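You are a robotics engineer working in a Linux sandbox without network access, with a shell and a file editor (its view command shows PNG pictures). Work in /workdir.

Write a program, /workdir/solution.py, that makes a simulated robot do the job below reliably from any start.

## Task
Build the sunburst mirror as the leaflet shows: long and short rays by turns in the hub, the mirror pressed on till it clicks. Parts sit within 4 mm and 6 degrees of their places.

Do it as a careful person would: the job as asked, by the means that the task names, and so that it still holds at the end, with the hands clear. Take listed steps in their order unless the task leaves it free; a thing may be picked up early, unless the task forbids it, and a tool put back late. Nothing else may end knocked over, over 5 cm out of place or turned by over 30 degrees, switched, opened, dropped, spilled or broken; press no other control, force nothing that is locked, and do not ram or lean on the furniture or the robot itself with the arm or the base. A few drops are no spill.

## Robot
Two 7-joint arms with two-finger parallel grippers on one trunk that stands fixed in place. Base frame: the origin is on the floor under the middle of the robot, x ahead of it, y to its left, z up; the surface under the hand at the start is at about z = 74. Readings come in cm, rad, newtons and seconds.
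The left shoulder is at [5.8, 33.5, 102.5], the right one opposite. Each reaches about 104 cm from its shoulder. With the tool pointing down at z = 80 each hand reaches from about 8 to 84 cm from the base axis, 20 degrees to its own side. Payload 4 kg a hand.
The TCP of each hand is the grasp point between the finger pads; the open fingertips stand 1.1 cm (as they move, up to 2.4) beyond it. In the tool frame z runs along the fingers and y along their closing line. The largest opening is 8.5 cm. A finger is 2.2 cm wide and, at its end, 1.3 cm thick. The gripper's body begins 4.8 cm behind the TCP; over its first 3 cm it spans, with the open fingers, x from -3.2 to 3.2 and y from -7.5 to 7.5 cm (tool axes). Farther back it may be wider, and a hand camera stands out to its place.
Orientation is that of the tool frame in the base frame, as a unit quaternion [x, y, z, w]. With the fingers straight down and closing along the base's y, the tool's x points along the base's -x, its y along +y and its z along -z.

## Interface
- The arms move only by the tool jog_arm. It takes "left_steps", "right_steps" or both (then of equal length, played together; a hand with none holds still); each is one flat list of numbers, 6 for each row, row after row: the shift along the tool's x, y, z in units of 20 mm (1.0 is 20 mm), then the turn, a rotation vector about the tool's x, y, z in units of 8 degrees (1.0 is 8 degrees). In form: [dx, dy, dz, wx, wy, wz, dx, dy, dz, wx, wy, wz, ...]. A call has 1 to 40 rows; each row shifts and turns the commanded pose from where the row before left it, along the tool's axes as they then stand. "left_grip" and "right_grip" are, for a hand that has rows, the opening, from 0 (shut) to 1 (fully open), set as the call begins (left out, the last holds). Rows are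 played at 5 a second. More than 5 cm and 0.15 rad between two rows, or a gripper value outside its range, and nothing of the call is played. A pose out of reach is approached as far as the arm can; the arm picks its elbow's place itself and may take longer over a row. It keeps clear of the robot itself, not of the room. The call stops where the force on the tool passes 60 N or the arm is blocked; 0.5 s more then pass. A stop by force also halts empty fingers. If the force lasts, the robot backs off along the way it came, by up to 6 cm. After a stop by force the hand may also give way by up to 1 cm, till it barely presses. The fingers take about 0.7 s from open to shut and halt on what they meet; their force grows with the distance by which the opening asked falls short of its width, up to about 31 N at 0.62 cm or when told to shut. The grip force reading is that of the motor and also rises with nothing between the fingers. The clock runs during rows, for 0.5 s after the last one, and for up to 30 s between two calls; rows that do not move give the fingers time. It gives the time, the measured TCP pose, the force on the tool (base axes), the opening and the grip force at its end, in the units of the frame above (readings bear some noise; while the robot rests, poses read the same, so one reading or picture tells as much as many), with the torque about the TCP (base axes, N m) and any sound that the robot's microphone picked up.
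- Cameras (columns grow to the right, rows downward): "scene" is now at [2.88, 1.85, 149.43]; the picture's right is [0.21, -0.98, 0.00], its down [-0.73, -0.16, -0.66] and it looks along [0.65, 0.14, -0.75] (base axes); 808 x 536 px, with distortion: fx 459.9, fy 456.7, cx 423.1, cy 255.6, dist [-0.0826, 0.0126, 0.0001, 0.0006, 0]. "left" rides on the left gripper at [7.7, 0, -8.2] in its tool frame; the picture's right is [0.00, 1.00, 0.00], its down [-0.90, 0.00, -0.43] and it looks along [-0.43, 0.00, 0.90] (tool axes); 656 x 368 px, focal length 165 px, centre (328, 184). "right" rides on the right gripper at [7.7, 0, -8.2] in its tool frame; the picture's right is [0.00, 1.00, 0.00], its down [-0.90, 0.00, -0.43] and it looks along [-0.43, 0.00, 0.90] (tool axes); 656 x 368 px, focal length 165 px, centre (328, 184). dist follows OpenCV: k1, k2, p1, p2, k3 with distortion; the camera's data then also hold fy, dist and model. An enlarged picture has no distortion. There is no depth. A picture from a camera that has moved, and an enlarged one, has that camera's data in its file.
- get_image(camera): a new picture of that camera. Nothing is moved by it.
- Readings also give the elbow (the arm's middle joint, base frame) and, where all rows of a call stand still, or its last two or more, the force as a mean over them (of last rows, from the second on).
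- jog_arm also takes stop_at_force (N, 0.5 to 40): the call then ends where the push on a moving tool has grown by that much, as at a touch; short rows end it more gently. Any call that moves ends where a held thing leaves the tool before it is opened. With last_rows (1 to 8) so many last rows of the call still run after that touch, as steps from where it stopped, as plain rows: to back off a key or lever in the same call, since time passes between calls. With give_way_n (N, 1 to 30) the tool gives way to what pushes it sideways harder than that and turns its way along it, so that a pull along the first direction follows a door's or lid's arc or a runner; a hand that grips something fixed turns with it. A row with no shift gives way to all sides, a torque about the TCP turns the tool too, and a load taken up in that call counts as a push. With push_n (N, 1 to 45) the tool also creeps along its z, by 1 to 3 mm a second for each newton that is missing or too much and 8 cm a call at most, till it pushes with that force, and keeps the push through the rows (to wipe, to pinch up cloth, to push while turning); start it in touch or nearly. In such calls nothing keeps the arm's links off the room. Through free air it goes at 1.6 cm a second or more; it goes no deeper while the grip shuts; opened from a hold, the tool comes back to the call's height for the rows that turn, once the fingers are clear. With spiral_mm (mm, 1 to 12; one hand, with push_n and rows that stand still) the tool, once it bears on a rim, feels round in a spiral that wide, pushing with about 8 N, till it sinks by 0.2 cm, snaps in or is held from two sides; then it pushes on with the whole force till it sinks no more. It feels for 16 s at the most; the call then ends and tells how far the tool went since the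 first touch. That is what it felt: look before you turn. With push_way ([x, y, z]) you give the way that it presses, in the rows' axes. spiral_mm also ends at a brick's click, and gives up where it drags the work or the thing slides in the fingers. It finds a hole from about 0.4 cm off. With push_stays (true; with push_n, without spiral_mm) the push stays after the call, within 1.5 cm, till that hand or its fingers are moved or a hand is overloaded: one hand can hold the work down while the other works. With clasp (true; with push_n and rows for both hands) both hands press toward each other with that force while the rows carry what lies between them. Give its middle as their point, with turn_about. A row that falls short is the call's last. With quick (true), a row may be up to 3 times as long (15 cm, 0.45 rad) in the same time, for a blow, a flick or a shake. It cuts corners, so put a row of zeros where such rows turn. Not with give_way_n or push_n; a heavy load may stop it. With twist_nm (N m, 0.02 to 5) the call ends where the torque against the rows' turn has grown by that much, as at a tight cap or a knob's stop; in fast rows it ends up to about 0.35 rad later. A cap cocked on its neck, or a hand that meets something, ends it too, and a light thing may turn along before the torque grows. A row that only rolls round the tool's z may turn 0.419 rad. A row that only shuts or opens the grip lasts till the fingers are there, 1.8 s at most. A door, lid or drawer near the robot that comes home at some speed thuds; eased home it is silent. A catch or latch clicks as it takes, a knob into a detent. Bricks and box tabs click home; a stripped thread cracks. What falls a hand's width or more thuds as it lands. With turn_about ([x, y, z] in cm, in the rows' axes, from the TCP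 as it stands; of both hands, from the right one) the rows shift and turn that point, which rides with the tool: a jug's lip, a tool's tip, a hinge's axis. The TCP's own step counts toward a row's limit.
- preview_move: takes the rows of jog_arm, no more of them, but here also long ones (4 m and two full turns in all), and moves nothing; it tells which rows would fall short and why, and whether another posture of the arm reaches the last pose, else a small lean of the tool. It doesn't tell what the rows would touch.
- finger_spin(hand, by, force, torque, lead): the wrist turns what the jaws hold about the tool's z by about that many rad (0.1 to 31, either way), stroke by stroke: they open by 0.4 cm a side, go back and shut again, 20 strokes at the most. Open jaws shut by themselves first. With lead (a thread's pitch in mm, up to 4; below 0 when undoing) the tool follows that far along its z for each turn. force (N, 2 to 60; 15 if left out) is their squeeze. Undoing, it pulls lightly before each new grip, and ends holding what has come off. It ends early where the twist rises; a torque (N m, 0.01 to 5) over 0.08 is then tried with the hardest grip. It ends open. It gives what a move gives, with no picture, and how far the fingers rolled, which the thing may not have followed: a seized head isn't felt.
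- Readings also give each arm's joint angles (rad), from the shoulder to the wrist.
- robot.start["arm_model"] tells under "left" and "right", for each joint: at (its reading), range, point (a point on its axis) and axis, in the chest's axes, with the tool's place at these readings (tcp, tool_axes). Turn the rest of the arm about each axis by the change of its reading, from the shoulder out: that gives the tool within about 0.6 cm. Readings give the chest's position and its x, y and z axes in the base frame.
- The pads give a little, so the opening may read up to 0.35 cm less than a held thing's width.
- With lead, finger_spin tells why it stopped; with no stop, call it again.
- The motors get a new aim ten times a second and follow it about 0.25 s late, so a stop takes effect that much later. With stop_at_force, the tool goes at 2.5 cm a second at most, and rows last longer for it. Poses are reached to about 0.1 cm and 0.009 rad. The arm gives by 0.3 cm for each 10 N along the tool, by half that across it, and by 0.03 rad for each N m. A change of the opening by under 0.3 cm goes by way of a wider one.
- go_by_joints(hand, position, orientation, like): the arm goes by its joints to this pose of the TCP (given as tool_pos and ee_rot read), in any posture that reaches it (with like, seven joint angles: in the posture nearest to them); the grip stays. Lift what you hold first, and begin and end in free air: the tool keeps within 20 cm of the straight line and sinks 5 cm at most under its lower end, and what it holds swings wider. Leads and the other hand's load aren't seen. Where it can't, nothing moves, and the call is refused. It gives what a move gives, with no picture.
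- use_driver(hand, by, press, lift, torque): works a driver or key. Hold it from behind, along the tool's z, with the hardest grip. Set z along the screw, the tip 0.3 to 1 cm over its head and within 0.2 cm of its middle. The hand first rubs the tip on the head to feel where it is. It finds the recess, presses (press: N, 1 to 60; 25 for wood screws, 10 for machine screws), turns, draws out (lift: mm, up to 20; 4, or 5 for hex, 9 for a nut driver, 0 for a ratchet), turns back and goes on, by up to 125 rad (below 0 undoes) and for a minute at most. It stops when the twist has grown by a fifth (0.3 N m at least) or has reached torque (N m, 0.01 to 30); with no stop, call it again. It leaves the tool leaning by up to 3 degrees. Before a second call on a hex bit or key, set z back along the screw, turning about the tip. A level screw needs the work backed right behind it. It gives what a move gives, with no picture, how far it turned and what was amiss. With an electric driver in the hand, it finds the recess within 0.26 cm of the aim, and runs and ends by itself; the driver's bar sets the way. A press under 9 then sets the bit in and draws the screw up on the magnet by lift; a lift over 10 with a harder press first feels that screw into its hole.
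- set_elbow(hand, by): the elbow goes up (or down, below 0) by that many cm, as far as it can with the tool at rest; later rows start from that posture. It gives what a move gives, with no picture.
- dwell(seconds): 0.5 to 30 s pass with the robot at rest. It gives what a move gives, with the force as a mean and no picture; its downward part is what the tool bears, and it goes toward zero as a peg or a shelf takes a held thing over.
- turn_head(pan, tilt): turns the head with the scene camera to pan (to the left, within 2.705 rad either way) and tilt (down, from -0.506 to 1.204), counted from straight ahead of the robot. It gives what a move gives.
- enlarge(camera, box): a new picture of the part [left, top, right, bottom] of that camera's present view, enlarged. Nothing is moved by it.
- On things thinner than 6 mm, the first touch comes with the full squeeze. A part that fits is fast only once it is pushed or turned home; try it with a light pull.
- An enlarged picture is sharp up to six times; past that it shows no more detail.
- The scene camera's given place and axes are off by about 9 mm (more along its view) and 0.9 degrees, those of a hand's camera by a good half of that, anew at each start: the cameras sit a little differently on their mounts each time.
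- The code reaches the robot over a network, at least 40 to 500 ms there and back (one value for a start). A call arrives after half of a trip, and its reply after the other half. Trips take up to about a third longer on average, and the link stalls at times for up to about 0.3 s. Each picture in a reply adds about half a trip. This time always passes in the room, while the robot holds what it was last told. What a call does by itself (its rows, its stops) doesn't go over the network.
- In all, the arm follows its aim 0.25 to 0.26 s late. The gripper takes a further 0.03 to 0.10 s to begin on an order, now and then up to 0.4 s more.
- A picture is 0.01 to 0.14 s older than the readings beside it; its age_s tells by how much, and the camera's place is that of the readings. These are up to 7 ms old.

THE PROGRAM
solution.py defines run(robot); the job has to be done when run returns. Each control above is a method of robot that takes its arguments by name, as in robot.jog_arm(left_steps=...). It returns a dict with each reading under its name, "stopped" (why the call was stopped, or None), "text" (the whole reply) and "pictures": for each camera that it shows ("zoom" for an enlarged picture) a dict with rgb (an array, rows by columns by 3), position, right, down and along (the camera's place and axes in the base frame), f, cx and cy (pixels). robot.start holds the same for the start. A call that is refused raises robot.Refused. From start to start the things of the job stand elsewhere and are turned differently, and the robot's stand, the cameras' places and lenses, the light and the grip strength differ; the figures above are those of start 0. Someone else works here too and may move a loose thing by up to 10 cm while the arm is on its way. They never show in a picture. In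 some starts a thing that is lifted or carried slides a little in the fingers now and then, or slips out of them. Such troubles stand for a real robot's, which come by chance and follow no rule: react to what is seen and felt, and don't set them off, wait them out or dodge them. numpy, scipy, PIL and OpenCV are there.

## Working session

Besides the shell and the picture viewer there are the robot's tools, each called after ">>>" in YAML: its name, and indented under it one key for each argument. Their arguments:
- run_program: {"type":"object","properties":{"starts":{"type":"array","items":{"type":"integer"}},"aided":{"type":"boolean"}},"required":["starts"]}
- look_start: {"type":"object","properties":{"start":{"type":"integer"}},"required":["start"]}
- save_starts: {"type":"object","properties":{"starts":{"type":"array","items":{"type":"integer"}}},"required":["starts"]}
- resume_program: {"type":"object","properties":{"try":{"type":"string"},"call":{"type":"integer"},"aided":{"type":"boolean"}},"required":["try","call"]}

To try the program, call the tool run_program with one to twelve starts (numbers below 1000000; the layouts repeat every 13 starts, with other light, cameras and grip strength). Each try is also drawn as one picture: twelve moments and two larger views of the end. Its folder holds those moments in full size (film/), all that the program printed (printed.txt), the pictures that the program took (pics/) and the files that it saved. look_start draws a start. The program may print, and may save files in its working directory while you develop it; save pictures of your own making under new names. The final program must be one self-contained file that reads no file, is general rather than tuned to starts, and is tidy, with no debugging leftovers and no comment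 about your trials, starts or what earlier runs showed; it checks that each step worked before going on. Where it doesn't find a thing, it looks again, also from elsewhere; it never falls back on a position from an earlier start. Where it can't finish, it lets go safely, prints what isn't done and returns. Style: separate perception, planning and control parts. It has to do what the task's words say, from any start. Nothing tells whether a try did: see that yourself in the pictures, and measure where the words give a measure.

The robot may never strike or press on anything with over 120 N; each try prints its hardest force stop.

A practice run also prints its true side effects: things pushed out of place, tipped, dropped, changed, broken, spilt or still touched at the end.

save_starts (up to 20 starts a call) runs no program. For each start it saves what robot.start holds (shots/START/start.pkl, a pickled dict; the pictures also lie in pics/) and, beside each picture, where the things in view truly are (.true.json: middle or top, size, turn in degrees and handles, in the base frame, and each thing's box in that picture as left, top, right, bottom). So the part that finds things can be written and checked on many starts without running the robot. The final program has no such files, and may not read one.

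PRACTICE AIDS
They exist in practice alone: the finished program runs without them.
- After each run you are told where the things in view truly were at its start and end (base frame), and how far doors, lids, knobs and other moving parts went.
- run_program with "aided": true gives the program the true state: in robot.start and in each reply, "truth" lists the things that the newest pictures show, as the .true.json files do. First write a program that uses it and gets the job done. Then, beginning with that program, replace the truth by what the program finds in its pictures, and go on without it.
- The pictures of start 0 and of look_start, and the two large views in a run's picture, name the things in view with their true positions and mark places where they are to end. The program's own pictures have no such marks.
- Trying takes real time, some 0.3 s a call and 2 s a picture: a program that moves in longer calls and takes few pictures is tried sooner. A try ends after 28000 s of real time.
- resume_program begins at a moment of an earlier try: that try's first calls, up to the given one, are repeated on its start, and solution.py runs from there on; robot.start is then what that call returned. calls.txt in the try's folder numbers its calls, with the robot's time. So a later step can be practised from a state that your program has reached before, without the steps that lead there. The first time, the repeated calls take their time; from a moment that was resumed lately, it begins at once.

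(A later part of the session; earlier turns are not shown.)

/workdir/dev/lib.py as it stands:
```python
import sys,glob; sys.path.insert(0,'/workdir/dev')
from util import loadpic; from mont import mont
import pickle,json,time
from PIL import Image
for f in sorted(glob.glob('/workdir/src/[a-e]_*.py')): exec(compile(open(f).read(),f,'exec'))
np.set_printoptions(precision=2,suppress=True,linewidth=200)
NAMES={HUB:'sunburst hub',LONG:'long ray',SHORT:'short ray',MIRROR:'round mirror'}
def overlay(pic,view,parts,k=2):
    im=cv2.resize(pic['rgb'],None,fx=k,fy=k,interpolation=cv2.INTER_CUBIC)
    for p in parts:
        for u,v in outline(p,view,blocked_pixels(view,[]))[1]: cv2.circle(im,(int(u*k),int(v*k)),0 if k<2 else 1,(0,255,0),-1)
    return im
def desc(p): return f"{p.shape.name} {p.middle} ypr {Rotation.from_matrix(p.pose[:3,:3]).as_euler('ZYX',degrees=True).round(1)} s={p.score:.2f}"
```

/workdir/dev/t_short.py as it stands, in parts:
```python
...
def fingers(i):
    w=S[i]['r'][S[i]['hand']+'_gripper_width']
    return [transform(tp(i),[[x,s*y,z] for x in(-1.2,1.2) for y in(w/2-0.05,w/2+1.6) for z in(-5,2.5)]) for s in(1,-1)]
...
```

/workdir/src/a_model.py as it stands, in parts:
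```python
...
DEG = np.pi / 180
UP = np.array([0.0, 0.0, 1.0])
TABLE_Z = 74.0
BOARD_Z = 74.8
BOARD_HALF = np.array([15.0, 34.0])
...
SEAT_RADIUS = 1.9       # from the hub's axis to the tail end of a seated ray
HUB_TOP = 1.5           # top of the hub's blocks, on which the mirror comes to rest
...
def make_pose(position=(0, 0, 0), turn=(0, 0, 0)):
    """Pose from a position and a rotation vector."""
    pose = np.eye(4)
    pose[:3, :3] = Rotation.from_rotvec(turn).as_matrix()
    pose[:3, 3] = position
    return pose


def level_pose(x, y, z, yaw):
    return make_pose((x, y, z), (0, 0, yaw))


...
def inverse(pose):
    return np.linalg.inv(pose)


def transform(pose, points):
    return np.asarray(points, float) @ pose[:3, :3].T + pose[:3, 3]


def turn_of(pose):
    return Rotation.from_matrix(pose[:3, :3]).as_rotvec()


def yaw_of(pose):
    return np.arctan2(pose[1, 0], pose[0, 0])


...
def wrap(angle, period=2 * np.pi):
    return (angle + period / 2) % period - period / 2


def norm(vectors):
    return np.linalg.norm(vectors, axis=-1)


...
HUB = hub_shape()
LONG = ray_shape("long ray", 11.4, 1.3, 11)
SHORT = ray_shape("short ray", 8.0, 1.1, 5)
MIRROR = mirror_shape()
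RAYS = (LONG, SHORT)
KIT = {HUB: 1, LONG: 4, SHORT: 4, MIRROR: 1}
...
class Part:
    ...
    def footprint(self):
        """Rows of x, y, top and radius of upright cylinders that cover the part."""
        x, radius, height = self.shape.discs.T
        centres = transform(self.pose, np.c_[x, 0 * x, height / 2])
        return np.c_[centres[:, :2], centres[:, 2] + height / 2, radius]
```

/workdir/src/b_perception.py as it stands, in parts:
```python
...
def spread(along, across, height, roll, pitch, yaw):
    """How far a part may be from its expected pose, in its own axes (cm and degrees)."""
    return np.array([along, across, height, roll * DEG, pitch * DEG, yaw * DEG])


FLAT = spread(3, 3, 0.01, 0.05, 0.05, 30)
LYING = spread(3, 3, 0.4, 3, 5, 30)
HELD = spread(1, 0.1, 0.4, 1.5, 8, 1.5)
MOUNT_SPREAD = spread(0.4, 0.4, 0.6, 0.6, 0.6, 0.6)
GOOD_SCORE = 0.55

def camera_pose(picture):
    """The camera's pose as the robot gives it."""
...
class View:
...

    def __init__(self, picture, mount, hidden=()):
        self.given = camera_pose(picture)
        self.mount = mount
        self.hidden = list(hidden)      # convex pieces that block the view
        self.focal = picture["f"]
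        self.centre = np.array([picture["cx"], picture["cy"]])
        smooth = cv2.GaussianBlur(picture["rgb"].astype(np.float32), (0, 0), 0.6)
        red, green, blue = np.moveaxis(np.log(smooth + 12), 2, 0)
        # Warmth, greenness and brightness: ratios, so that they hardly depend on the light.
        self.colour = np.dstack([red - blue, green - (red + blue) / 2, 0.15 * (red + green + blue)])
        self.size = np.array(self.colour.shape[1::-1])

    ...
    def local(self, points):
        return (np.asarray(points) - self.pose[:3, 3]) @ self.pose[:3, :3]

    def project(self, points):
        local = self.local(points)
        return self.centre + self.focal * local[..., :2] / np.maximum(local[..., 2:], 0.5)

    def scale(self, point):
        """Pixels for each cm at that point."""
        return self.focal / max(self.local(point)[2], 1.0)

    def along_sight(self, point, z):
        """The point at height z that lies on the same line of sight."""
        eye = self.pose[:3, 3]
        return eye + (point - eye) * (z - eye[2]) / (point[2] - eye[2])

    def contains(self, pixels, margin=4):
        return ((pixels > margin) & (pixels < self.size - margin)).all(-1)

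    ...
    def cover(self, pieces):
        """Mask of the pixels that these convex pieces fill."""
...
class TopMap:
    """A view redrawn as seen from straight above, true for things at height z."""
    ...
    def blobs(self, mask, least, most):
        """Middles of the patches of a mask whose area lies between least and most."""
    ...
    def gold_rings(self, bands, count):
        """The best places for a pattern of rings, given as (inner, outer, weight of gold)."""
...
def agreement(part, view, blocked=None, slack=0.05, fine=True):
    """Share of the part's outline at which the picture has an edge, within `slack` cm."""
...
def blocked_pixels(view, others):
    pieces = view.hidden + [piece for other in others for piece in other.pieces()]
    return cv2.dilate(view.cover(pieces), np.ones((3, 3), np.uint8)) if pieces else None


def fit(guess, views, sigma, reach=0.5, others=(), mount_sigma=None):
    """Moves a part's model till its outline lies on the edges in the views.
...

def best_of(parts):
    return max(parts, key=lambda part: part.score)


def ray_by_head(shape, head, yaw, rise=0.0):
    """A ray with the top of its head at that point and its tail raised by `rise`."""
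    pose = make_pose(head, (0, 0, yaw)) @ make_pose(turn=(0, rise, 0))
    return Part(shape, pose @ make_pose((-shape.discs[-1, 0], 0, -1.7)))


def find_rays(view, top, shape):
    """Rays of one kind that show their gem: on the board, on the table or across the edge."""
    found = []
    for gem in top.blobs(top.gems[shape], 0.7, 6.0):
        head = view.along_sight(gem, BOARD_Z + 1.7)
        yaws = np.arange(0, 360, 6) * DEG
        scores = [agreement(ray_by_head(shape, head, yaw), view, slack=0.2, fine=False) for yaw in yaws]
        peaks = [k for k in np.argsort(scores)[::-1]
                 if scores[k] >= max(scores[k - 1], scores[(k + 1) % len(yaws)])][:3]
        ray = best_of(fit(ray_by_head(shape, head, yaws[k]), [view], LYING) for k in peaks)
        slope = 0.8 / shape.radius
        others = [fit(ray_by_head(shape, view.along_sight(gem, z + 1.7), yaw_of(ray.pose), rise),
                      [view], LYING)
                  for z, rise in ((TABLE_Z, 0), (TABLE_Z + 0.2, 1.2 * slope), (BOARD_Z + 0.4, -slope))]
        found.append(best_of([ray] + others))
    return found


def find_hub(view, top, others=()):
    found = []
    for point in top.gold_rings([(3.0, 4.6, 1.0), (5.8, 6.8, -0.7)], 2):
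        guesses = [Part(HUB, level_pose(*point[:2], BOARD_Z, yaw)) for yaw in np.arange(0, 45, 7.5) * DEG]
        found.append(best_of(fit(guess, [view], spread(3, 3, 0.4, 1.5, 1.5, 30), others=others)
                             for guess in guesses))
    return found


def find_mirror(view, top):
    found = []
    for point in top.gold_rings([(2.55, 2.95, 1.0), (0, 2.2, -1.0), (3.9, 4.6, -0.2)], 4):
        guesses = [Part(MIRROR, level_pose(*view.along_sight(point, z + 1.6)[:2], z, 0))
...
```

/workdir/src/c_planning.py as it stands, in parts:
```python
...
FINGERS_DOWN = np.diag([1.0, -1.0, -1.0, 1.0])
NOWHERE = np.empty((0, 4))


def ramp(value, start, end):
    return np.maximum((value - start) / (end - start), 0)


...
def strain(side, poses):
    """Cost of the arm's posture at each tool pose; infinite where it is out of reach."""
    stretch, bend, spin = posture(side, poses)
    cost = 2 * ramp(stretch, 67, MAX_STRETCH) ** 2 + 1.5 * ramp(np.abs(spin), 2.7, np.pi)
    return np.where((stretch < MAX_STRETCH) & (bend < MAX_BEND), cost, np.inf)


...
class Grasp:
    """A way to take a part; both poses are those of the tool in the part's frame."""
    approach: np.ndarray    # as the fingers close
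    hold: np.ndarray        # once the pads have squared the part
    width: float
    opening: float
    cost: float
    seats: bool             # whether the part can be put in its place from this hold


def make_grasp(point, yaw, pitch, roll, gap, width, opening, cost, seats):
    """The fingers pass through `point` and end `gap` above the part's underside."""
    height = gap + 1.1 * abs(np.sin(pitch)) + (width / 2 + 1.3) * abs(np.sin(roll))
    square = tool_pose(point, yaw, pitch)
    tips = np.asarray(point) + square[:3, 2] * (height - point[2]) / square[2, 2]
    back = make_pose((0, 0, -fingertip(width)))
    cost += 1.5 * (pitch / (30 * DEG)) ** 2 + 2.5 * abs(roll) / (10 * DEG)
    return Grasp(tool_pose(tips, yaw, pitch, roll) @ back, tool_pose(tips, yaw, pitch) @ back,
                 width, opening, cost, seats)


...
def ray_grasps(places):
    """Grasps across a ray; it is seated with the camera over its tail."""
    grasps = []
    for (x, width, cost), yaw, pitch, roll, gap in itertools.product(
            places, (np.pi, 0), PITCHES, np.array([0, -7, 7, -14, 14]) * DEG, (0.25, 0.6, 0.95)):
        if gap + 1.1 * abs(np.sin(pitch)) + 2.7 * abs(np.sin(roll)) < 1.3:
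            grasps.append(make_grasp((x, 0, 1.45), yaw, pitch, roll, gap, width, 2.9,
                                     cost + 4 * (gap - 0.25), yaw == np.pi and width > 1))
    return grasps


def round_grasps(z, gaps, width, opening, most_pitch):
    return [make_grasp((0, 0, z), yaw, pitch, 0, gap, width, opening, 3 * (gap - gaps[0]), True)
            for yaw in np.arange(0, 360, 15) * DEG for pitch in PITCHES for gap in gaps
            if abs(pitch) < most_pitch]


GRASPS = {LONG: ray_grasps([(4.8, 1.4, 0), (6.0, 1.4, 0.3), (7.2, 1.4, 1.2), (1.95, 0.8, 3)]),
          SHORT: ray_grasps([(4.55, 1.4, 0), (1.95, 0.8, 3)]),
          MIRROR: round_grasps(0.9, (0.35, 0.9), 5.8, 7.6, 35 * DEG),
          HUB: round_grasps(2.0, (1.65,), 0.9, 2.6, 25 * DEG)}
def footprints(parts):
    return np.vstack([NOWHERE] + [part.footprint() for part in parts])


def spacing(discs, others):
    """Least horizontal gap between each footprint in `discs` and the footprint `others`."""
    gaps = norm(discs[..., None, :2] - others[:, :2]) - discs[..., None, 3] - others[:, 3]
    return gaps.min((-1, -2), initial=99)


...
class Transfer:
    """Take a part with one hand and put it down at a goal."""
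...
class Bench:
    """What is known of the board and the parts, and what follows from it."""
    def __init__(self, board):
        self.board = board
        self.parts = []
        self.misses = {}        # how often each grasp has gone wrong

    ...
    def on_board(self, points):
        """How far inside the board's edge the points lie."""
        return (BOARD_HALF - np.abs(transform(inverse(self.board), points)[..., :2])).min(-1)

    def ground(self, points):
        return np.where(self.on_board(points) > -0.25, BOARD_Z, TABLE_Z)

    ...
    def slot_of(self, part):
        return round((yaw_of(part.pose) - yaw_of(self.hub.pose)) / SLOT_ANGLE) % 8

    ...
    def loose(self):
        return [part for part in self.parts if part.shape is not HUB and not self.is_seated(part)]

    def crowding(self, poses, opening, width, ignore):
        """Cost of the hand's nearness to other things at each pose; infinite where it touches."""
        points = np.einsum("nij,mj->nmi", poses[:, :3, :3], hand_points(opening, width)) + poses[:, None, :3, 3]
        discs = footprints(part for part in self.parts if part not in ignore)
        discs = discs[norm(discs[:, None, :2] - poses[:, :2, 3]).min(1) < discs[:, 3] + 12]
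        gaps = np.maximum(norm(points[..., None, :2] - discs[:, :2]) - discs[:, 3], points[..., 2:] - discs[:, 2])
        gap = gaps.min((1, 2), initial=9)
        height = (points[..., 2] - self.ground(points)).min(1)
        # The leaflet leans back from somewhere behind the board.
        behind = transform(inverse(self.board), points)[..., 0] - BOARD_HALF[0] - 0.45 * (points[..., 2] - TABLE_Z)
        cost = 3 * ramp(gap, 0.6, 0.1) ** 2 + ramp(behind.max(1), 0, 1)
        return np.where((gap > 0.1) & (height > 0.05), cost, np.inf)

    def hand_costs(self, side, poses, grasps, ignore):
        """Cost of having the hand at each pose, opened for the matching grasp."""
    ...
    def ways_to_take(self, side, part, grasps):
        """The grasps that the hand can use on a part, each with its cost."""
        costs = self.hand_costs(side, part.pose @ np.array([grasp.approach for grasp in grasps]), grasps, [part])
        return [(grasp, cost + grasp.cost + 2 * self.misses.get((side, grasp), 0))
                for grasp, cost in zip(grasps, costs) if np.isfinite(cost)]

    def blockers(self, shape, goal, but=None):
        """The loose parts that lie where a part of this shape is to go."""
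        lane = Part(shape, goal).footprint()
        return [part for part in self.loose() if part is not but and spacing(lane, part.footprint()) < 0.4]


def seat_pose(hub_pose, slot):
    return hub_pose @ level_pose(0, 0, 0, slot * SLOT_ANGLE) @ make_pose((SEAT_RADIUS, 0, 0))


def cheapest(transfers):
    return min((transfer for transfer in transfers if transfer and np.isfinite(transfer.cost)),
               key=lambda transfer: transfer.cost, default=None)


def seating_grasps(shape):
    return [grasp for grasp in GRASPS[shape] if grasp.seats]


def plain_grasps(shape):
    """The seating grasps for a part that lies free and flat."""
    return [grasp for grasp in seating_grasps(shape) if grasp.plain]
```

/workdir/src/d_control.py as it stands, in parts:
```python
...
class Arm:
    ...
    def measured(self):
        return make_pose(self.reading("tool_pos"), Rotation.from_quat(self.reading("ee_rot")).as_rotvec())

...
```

```bash
cd /workdir && python3 - <<'EOF'
p='src/b_perception.py'; s=open(p).read()
s=s.replace('''FLAT = spread(3, 3, 0.01, 0.05, 0.05, 30)
LYING = spread(3, 3, 0.4, 3, 5, 30)
HELD = spread(1, 0.1, 0.4, 1.5, 8, 1.5)
MOUNT_SPREAD = spread(0.4, 0.4, 0.6, 0.6, 0.6, 0.6)
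''','''FLAT = spread(3, 3, 1e-4, 1e-3, 1e-3, 30)
LYING = spread(3, 3, 0.4, 3, 5, 30)
SQUARED = spread(0.3, 0.3, 0.03, 1, 0.7, 3)
SLID = spread(0.5, 0.1, 0.2, 1, 4, 1.5)
HAND_MOUNT = spread(0.5, 0.5, 1, 0.6, 0.6, 0.6)
SCENE_MOUNT = spread(1, 1, 2, 1, 1, 1)
''')
s=s.replace('''    def __init__(self, picture, mount, hidden=()):
        self.given = camera_pose(picture)
        self.mount = mount
        self.hidden = list(hidden)      # convex pieces that block the view
''','''    def __init__(self, picture, mount):
        self.given = camera_pose(picture)
        self.mount = mount
        self.tool = None        # for a hand's camera, the pose of the hand
        self.hidden = []        # convex pieces that block the view
''')
s=s[:s.index('def best_of(parts)')]+'''def best_of(parts):
    return max(parts, key=lambda part: part.score)


def in_full_view(part, view):
    """Whether the view shows the whole part, large enough and from above."""
    pixels = view.project(transform(part.pose, np.vstack(part.shape.solids)))
    sight = view.pose[:3, 3] - part.middle
    if not view.contains(pixels).all() or sight[2] < 0.45 * norm(sight) or view.scale(part.middle) < 6:
        return False
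    column, row = pixels.astype(int).T
    return view.cover(view.hidden)[row, column].mean() < 0.2


def in_front_of(part, parts):
    """Those of the parts that may hide some of this one."""
    return [other for other in parts if other is not part and other.middle[2] > part.middle[2] - 0.6
            and norm(other.middle - part.middle) < other.shape.radius + part.shape.radius + 3]


def locate(guess, views, ground, others=(), reach=0.5):
    """A part's pose near a guess: flat on what bears it, unless the views say otherwise."""
    shape = guess.shape
    free = fit(guess, views, LYING, reach, others)
    floors = [float(ground(free.middle))] + [BOARD_Z + HUB_TOP] * (shape is MIRROR)
    flat = []
    for z, start in itertools.product(floors, (guess, free)):
        middle = views[0].along_sight(start.middle, z + shape.middle[2])
        pose = level_pose(*middle, yaw_of(start.pose)) @ make_pose(-shape.middle)
        flat.append(fit(Part(shape, pose), views, FLAT, reach if start is guess else 0.2, others))
    return best_of(flat) if best_of(flat).score > free.score - 0.06 else free


def ray_by_head(shape, head, yaw, rise=0.0):
    """A ray with the top of its head at that point and its tail raised by `rise`."""
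    pose = make_pose(head, (0, 0, yaw)) @ make_pose(turn=(0, rise, 0))
    return Part(shape, pose @ make_pose((-shape.discs[-1, 0], 0, -1.7)))


def find_rays(view, top, shape, known):
    """Rays of one kind that show their gem: on the board, on the table or across an edge."""
    found = []
    for gem in top.blobs(top.gems[shape], 0.7, 6.0):
        if any(norm(view.along_sight(gem, part.head[2] + 1) - part.head)[()] < 1.6 for part in known
               if part.shape is shape):
            continue
        head = view.along_sight(gem, BOARD_Z + 1.7)
        yaws = np.arange(0, 360, 6) * DEG
        scores = [agreement(ray_by_head(shape, head, yaw), view, slack=0.2, fine=False) for yaw in yaws]
        peaks = [k for k in np.argsort(scores)[::-1]
                 if scores[k] >= max(scores[k - 1], scores[(k + 1) % len(yaws)])][:3]
        ray = best_of(fit(ray_by_head(shape, head, yaws[k]), [view], LYING) for k in peaks)
        slope = 0.8 / shape.radius
        tail = transform(ray.pose, [0.4, 0, 1.4])
        for z, rise in ((TABLE_Z, 0), (TABLE_Z + 0.2, 1.2 * slope), (BOARD_Z + 0.4, -slope),
                        (BOARD_Z, 1.6 * slope), (BOARD_Z + 1.5, -slope)):
            head = view.along_sight(gem, z + 1.7)
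            x, y, _ = head - view.along_sight(tail, z + 1.4 + np.sin(rise) * shape.discs[-1, 0])
            ray = best_of([ray, fit(ray_by_head(shape, head, np.arctan2(y, x), rise), [view], LYING)])
        found.append(ray)
    return found


def find_hub(view, top, known):
    found = []
    for point in top.gold_rings([(3.0, 4.6, 1.0), (5.8, 6.8, -0.7)], 2):
        guesses = [Part(HUB, level_pose(*point[:2], BOARD_Z, yaw)) for yaw in np.arange(0, 45, 7.5) * DEG]
        found.append(best_of(fit(guess, [view], spread(3, 3, 0.4, 1.5, 1.5, 30), 0.7, in_front_of(guess, known))
                             for guess in guesses))
    return found


def find_mirror(view, top):
    found = []
    for point in top.gold_rings([(2.55, 2.95, 1.0), (0, 2.2, -1.0), (3.9, 4.6, -0.2)], 4):
        guesses = [Part(MIRROR, level_pose(*view.along_sight(point, z + 1.6)[:2], z, 0))
                   for z in (BOARD_Z, BOARD_Z + HUB_TOP)]
        found.append(best_of(fit(guess, [view], spread(3, 3, 0.4, 5, 5, 0.1), 0.7) for guess in guesses))
    return found


def find_parts(view, area, shapes, known=()):
    """The parts of these kinds that a view shows in an area ((x0, y0), (x1, y1)), known ones aside."""
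    top = TopMap(view, area, BOARD_Z + HUB_TOP)
    parts = list(known)
    for shape in (LONG, SHORT, MIRROR, HUB):
        if shape not in shapes:
            continue
        found = (find_rays(view, top, shape, parts) if shape in RAYS else
                 find_mirror(view, top) if shape is MIRROR else find_hub(view, top, parts))
        for part in sorted(found, key=lambda part: -part.score):
            if (part.score > GOOD_SCORE and in_full_view(part, view)
                    and all(norm(part.head - other.head) > 1.7 for other in parts if other.shape is shape)):
                parts.append(part)
    return parts[len(known):]


def find_board(view, area):
    """Pose of the felt board, with x along its short side, or None."""
    top = TopMap(view, area, BOARD_Z)
    felt = cv2.morphologyEx(top.felt.astype(np.uint8), cv2.MORPH_OPEN, np.ones((9, 9), np.uint8))
    contours = cv2.findContours(felt, cv2.RETR_EXTERNAL, cv2.CHAIN_APPROX_SIMPLE)[0]
    if not contours:
        return None
    cell, size, angle = cv2.minAreaRect(max(contours, key=cv2.contourArea))
    if np.abs(np.sort(size) * top.STEP / 2 / BOARD_HALF - 1).max() > 0.2:
        return None
    return level_pose(*top.point(cell), wrap(angle * DEG + (size[0] > size[1]) * np.pi / 2, np.pi))


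def follow_held(expected, view):
    """A held part's pose in a view from the same hand, also where it has slid in the fingers."""
    steady = fit(expected, [view], FLAT * [0.07, 0.03, 1, 1, 1, 0.03], 0.12)
    if steady.score > expected.score - 0.06:
        return steady
    # The pads leave it free only in their own plane.
    pivot = view.tool @ make_pose((0, 0, 1.5))
    slides = [pivot @ make_pose((x, 0, z), (0, turn * DEG, 0)) @ inverse(pivot) @ expected.pose
              for x, z, turn in itertools.product(np.arange(-1, 1.1, 0.25), (-0.3, 0, 0.3, 0.6),
                                                  (-24, -16, -8, 0, 8, 16, 24))]
    blocked = blocked_pixels(view, [])
    slides.sort(key=lambda pose: -agreement(Part(expected.shape, pose), view, blocked, 0.12))
    slid = best_of(fit(Part(expected.shape, pose), [view], SLID, 0.2) for pose in slides[:8])
    return slid if slid.score > steady.score + 0.08 else steady


def best_mount(errors, sigma):
    """The camera mount that makes `errors(mount)`, in cm, least."""
    def residuals(change):
        return np.r_[np.ravel(errors(make_pose(change[:3], change[3:]))) / 0.1, change / sigma]

    change = least_squares(residuals, np.zeros(6), loss="soft_l1", x_scale=sigma).x
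    return make_pose(change[:3], change[3:])


def calibrate_hand(views, sightings):
    """Corrects the mount in views of one flat-lying part; returns that part."""
    seen = [view.local(part.middle) for view, part in zip(views, sightings)]

    def places(mount):
        return np.array([transform(view.given @ mount, point) for view, point in zip(views, seen)])

    shape = sightings[0].shape
    height = BOARD_Z + shape.middle[2]
    mount = best_mount(lambda mount: places(mount) - [*places(mount).mean(0)[:2], height], HAND_MOUNT)
    for view in views:
        view.mount = mount
    pose = level_pose(*places(mount).mean(0)[:2], height, yaw_of(sightings[0].pose))
    part = Part(shape, pose @ make_pose(-shape.middle))
    for reach in (0.6, 0.2):
        part = fit(part, views, FLAT, reach, mount_sigma=HAND_MOUNT)
    return part


def calibrate_scene(view, sightings, parts):
    """The scene camera's mount, from its sightings of parts that the hands have measured."""
    def partner(part, offset):
        return min((seen for seen in sightings if seen.shape is part.shape), default=None,
                   key=lambda seen: norm(seen.head - offset - part.head))

    def pairs_for(offset):
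        pairs = [(partner(part, offset), part) for part in parts]
        return [(seen, part) for seen, part in pairs if seen and norm((seen.head - offset - part.head)[:2]) < 2.5]

    offsets = [seen.head - part.head for seen in sightings for part in parts if seen.shape is part.shape]
    pairs = max((pairs_for(offset) for offset in offsets if norm(offset) < 9), key=len, default=[])
    if len(pairs) < 2:
        return None
    sights = view.local([seen.head for seen, _ in pairs])
    sights /= norm(sights)[:, None]
    heads = [part.head for _, part in pairs]
    return best_mount(lambda mount: np.cross(sights, transform(inverse(view.given @ mount), heads)), SCENE_MOUNT)
'''
s=s.replace("norm(view.along_sight(gem, part.head[2] + 1) - part.head)[()] < 1.6","norm(view.along_sight(gem, part.head[2] + 1) - part.head) < 1.8")
open(p,'w').write(s)

p='src/c_planning.py'; s=open(p).read()
s=s.replace('''    seats: bool             # whether the part can be put in its place from this hold
''','''    seats: bool             # whether the part can be put in its place from this hold
    plain: bool             # whether it is one for a part that lies free and flat
''')
s=s.replace("def make_grasp(point, yaw, pitch, roll, gap, width, opening, cost, seats):","def make_grasp(point, yaw, pitch, roll, gap, width, opening, cost, seats, plain):")
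s=s.replace("width, opening, cost, seats)","width, opening, cost, seats, plain)")
s=s.replace("cost + 4 * (gap - 0.25), yaw == np.pi and width > 1))","cost + 4 * (gap - 0.25), yaw == np.pi and width > 1,\n                                     roll == 0 and gap == 0.25))")
s=s.replace("3 * (gap - gaps[0]), True)\n            for yaw in np.arange(0, 360, 15) * DEG","3 * (gap - gaps[0]), True,\n                       gap == gaps[0])\n            for yaw in np.arange(0, 360, 20) * DEG")
s=s.replace("[(4.8, 1.4, 0), (6.0, 1.4, 0.3), (7.2, 1.4, 1.2), (1.95, 0.8, 3)]","[(6.2, 1.4, 0), (4.7, 1.4, 0.5), (7.4, 1.4, 0.8), (1.95, 0.8, 3)]")
s=s.replace('''self.hand_costs(side, part.pose @ np.array([grasp.approach for grasp in grasps]), grasps, [part])''','''self.hand_costs(side, part.pose @ np.array([grasp.approach for grasp in grasps]), grasps,
                                self.moving_with(part))''')
s=s.replace('''    def crowding(self''','''    def moving_with(self, part):
        return [part] + (self.seated() if part.shape is HUB else [])

    def crowding(self''')
s=s[:s.index('def cheapest(')]+'''def cheapest(transfers):
    return min((transfer for transfer in transfers if transfer and np.isfinite(transfer.cost)),
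               key=lambda transfer: transfer.cost, default=None)


def seating_grasps(shape, plain=False):
    return [grasp for grasp in GRASPS[shape] if grasp.seats and (grasp.plain or not plain)]


def slot_kinds(bench, hub_poses):
    """For each hub pose: the cost of filling its open slots, and whether the odd ones are for long rays."""
    seated = {bench.slot_of(part): part.shape for part in bench.seated() if part.shape in RAYS}
    costs = np.zeros((2, len(hub_poses)))
    for slot, shape in itertools.product(range(8), RAYS):
        odd = (slot + (shape is SHORT)) % 2
        if slot in seated:
            costs[odd] += 0 if seated[slot] is shape else 1000
            continue
        seats = seat_pose(hub_poses, slot)
        reach = np.min([strain(side, seats @ grasp.hold) + grasp.cost
                        for side in SIDES for grasp in seating_grasps(shape, plain=True)], 0)
        # A ray stays in its slot only while its weight rests on the board.
        bearing_point = seats[:, :3, 3] + seats[:, :3, 0] * 1.42 * shape.radius
        costs[odd] += np.where(bench.on_board(bearing_point) > 0, np.minimum(reach, NO_WAY), NO_WAY)
    return costs.min(0), costs.argmin(0)


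def open_places(bench, shape):
    """The poses that a part of this kind can still be seated at."""
    hub = bench.hub.pose
    if shape is MIRROR:
        return [level_pose(*hub[:2, 3], hub[2, 3] + HUB_TOP, yaw) for yaw in np.arange(0, 360, 20) * DEG]
    first = (slot_kinds(bench, hub[None])[1][0] + (shape is SHORT)) % 2
    taken = [bench.slot_of(part) for part in bench.seated() if part.shape in RAYS]
    return [seat_pose(hub, slot) for slot in range(first, 8, 2) if slot not in taken]


def next_kind(bench):
    """The kind of part that the leaflet has next, or None when all are seated."""
    seated = [part.shape for part in bench.seated()]
    return next((shape for shape in (LONG, SHORT, MIRROR) if seated.count(shape) < KIT[shape]), None)


def seating_costs(bench, side, part, grasps, goals):
    """Cost of seating a part at each goal (rows) from each grasp (columns)."""
    holds = np.array([grasp.hold for grasp in grasps])
    return np.array([bench.hand_costs(side, goal @ holds, grasps, [part]) for goal in goals])


def plan_seating(bench, side, part, goals):
    """The best way to take a part straight to one of the goals."""
    goals = [goal for goal in goals if not bench.blockers(part.shape, goal, but=part)]
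    ways = bench.ways_to_take(side, part, seating_grasps(part.shape))
    if not goals or not ways:
        return None
    grasps, costs = zip(*ways)
    costs = seating_costs(bench, side, part, grasps, goals) + costs
    row, column = np.unravel_index(costs.argmin(), costs.shape)
    return Transfer(side, part, grasps[column], goals[row], costs.min(), seat=True)


def free_spots(bench, part, keep_out=NOWHERE):
    """Poses on the board where a part leaves the fingers room all round, with their costs."""
    x, y, yaw = np.mgrid[-13:13.1:2, -32:32.1:2, 0:360:30].reshape(3, -1)
    spots = np.tile(np.eye(4), (len(x), 1, 1))
    spots[:, :3, :3] = Rotation.from_rotvec(np.outer(yaw * DEG, UP)).as_matrix()
    spots[:, :2, 3] = np.c_[x, y]
    spots = bench.board @ spots @ make_pose(-part.shape.middle * [1, 1, 0])
    along, radius, _ = part.shape.discs.T
    centres = spots[:, None, :3, 3] + spots[:, None, :3, 0] * along[:, None]
    discs = np.dstack([centres, np.broadcast_to(radius, centres.shape[:2])])
    gap = spacing(discs, footprints(other for other in bench.parts if other is not part))
    free = (gap > 2.7) & (spacing(discs, keep_out) > 0) & ((bench.on_board(centres) - radius).min(1) > 0.3)
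    costs = ramp(gap, 4, 2.7) + 0.04 * norm(centres.mean(1) - part.middle) + ramp(x, 0, 10)
    return spots[free], costs[free]


def plan_set_aside(bench, side, part, keep_out=NOWHERE, worst_onward=np.inf):
    """The best way to lay a part on a free spot from which either hand can seat it."""
    spots, costs = free_spots(bench, part, keep_out)
    ways = sorted(bench.ways_to_take(side, part, GRASPS[part.shape]), key=lambda way: way[1])[:60]
    if not len(spots) or not ways:
        return None
    onward = np.full(len(spots), worst_onward)
    grasps, goals = seating_grasps(part.shape, plain=True), open_places(bench, part.shape)
    for seater in SIDES if goals else ():
        for grasp, cost in zip(grasps, seating_costs(bench, seater, part, grasps, goals).min(0)):
            if np.isfinite(cost):
                onward = np.minimum(onward, strain(seater, spots @ grasp.approach) + grasp.cost + cost)
    costs = np.array([strain(side, spots @ grasp.hold) + cost for grasp, cost in ways]) + costs + onward
    row, column = np.unravel_index(costs.argmin(), costs.shape)
    return Transfer(side, part, ways[row][0], spots[column], costs.min())


def plan_put_down(bench, side, part, hold):
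    """A free spot for a part that the hand already holds, or None."""
    spots, costs = free_spots(bench, part)
    costs = costs + strain(side, spots @ hold)
    return spots[costs.argmin()] if np.isfinite(costs).any() else None


def star_zone(hub_pose):
    return np.array([[*hub_pose[:3, 3], SEAT_RADIUS + 2 * LONG.radius + 0.7]])


def better_hub_pose(bench):
    """Where to slide the hub so that all slots can be filled, and the parts that are in the way."""
    hub = bench.hub
    poses = np.array([level_pose(*hub.pose[:2, 3] + [x, y], BOARD_Z, yaw_of(hub.pose) + turn * DEG)
                      for x, y, turn in itertools.product(np.arange(-14, 15, 2), np.arange(-8, 9, 2), (0, -15, 15))])
    costs = (slot_kinds(bench, poses)[0] + 0.7 * norm(poses[:, :2, 3] - hub.pose[:2, 3])
             + 4 * ramp(bench.on_board(poses[:, :3, 3]), 11.5, 9.5))
    choices = []
    for index in np.argsort(costs)[:30]:
        step = inverse(hub.pose) @ poses[index]
        moves = [hub.pose @ make_pose(share * step[:3, 3], share * turn_of(step)) @ inverse(hub.pose)
                 for share in np.linspace(0.2, 1, 5)]
        swept = footprints(Part(part.shape, move @ part.pose) for move in moves for part in bench.moving_with(hub))
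        in_way = [part for part in bench.loose() if spacing(part.footprint(), swept) < 0.3]
        choices.append((costs[index] + 8 * len(in_way), poses[index], in_way))
    return min(choices, key=lambda choice: choice[0])[1:]


def plan_hub_slide(bench, side, goal):
    return cheapest(Transfer(side, bench.hub, grasp, goal, cost + strain(side, goal @ grasp.hold))
                    for grasp, cost in bench.ways_to_take(side, bench.hub, GRASPS[HUB]))


def next_transfer(bench, sides=tuple(SIDES), only=None):
    """The next thing to move, or None; `sides` and `only` narrow the hands and the part."""
    def best(plan, parts, *details):
        return cheapest(plan(bench, side, part, *details) for side in sides for part in parts
                        if only in (None, part))

    shape, zone = next_kind(bench), star_zone(bench.hub.pose)
    if shape is None:
        return None
    if shape in RAYS and slot_kinds(bench, bench.hub.pose[None])[0][0] >= NO_WAY:
        goal, in_way = better_hub_pose(bench)
        if in_way:
            return best(plan_set_aside, in_way, np.vstack([zone, star_zone(goal)]), 15.0)
        return cheapest(plan_hub_slide(bench, side, goal) for side in sides if only in (None, bench.hub))
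    parts = [part for part in bench.loose() if part.shape is shape]
    goals = open_places(bench, shape)
    in_way = [part for part in bench.loose()
              if any(part in bench.blockers(shape, goal) for goal in goals)
              or any(other is not part and spacing(part.footprint(), other.footprint()) < 2.5 for other in parts)]
    transfer = best(plan_seating, parts, goals)
    if transfer is None and not all(bench.blockers(shape, goal) for goal in goals):
        transfer = best(plan_set_aside, parts)
    return transfer or best(plan_set_aside, in_way, zone, 15.0) or best(plan_set_aside, in_way + parts, NOWHERE, 15.0)
'''
s=s.replace('''NOWHERE = np.empty((0, 4))
''','''NOWHERE = np.empty((0, 4))
NO_WAY = 100.0          # cost of a slot that cannot be filled
''')
s=s.replace('''    for seater in SIDES if goals else ():''','''    goals = [goal for goal in goals if not bench.blockers(part.shape, goal, but=part)]
    for seater in SIDES if goals else ():''')
open(p,'w').write(s)
EOF
cat > dev/t_plan.py <<'EOF'
exec(open('/workdir/dev/lib.py').read())
BOARDS={}
def layout(s):
    if s==3:
        T=pickle.load(open('runs/005_start3/shots.pkl','rb'))[0]['truth']
        T=json.load(open(glob.glob('shots/3/pics/*scene*.true.json')[0])); T=T if isinstance(T,list) else T.get('things',T)
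    else: T=pickle.load(open(f'runs/006_start{s}/shots.pkl','rb'))[0]['truth']
    b=[t for t in T if 'board' in t['name']]
    if not b:
        for f in glob.glob(f'shots/{s}/pics/*.true.json'):
            J=json.load(open(f)); J=J if isinstance(J,list) else J.get('things',J); b+=[t for t in J if 'board' in t['name']]
    b=b[0]; B=Bench(level_pose(*b['centre'][:2],74.8,wrap(b['yaw']*DEG+np.pi/2,np.pi)))
    for t in T:
        for sh,n in NAMES.items():
            if t['name']==n: B.parts.append(place(B,sh,t['centre'],t['yaw']*DEG))
    return B
def place(B,sh,c,yaw):
    u=np.array([np.cos(yaw),np.sin(yaw),0]); c=np.array([c[0],c[1],0.]); rise=0; z=float(B.ground(c))
    if sh in RAYS:
        com=c+u*0.2*sh.radius; zh,zb=B.ground(c+u*(sh.radius-1.2)),B.ground(c-u*(sh.radius-1)); z=float(B.ground(com))
        if z==74 and zb>74: rise=0.17; z=74.85
        if z==74 and zh>74: rise=-0.17; z=74.65
    return Part(sh,level_pose(c[0],c[1],z,yaw)@make_pose(turn=(0,rise,0))@make_pose(-sh.middle*[1,1,0]))
def sim(B,verbose=False):
    out=[];t0=time.time()
    for n in range(30):
        t=next_transfer(B)
        if t is None: break
        t2=next_transfer(B,[t.side],t.part)
        pitch=lambda P:np.arccos(-P[2,2])/DEG
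        out.append(f"{t.side[0]}{t.part.shape.name[0].upper()}{'' if t.seat else '*'}{t.cost:.0f}{'' if t2 and abs(t2.cost-t.cost)<1e-6 else '?'}")
        D=t.goal@inverse(t.part.pose)
        for p in B.moving_with(t.part): p.pose=D@p.pose
    return ('OK  ' if next_kind(B) is None else 'FAIL')+f' {time.time()-t0:.0f}s '+' '.join(out)
if __name__=='__main__':
    for s in range(13): print(s,sim(layout(s)),flush=True)
EOF
python3 dev/t_plan.py
```

```text
0 OK   11s lL0 lL0 lL1 lS*0 lL4 lS0 lS0 rS1 lS*4 lS2 lM2
1 OK   7s lL0 lL0 lL0 lL3 lS0 lS1 rS2 lS3 lM2
2 OK   7s lL0 lL0 lL1 rL4 rS0 rS0 rS1 rS*2 rS1 rM2Traceback (most recent call last):
  File "/workdir/dev/t_plan.py", line 36, in <module>
    for s in range(13): print(s,sim(layout(s)),flush=True)
                                    ~~~~~~^^^
  File "/workdir/dev/t_plan.py", line 12, in layout
    b=b[0]; B=Bench(level_pose(*b['centre'][:2],74.8,wrap(b['yaw']*DEG+np.pi/2,np.pi)))
      ~^^^
IndexError: list index out of range
```

```bash
cd /workdir && python3 - <<'EOF'
s=open('dev/t_plan.py').read()
s=s.replace("    b=b[0]; B=","    b=b[0] if b else dict(centre=[69.5,{3:7.,12:-.5}.get(s,np.mean([t['centre'][1] for t in T])-2)],yaw=-90); B=")
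s=s.replace("for s in range(13)","for s in range(3,13)")
open('dev/t_plan.py','w').write(s)
EOF
python3 dev/t_plan.py
```

```text
3 OK   9s lH*0 lL0 lL0 lL0 lL3 lS0 rS0 rS3 rS4 rM2
4 OK   12s lL0 lL0 lL0 rS*1 lL1 lS0 rS1 rS2 rS*4 lS1 lM2
5 OK   5s lL0 lL0 lL0 lL2 lS0 rS1 lS1 lS3 rM2
6 OK   6s lL0 lL0 lL0 lL2 lS0 lS0 rS1 rS*4 lS0 rM2
7 OK   9s lL0 lL0 lL0 lL1 lS0 lS0 rS1 rS2 rM2
8 OK   8s lL0 lL0 lL0 lL*7 lL0 lS0 lS0 lS1 lS2 lM2
9 OK   10s lL0 lL0 lL1 lL16 rS0 rS1 lS2 rS7 rM2
10 OK   7s lL0 lL0 lL0 lL2 lS0 rS1 rS5 rS*5 lS0 rM2
11 OK   5s lL0 lL0 lL1 lL6 lS0 lS1 rS2 rS*2 lS0 lM2
12 OK   11s lL0 lL0 lL2 lL4 rS0 rS1 rS1 rS*8 lS1 rM2
```

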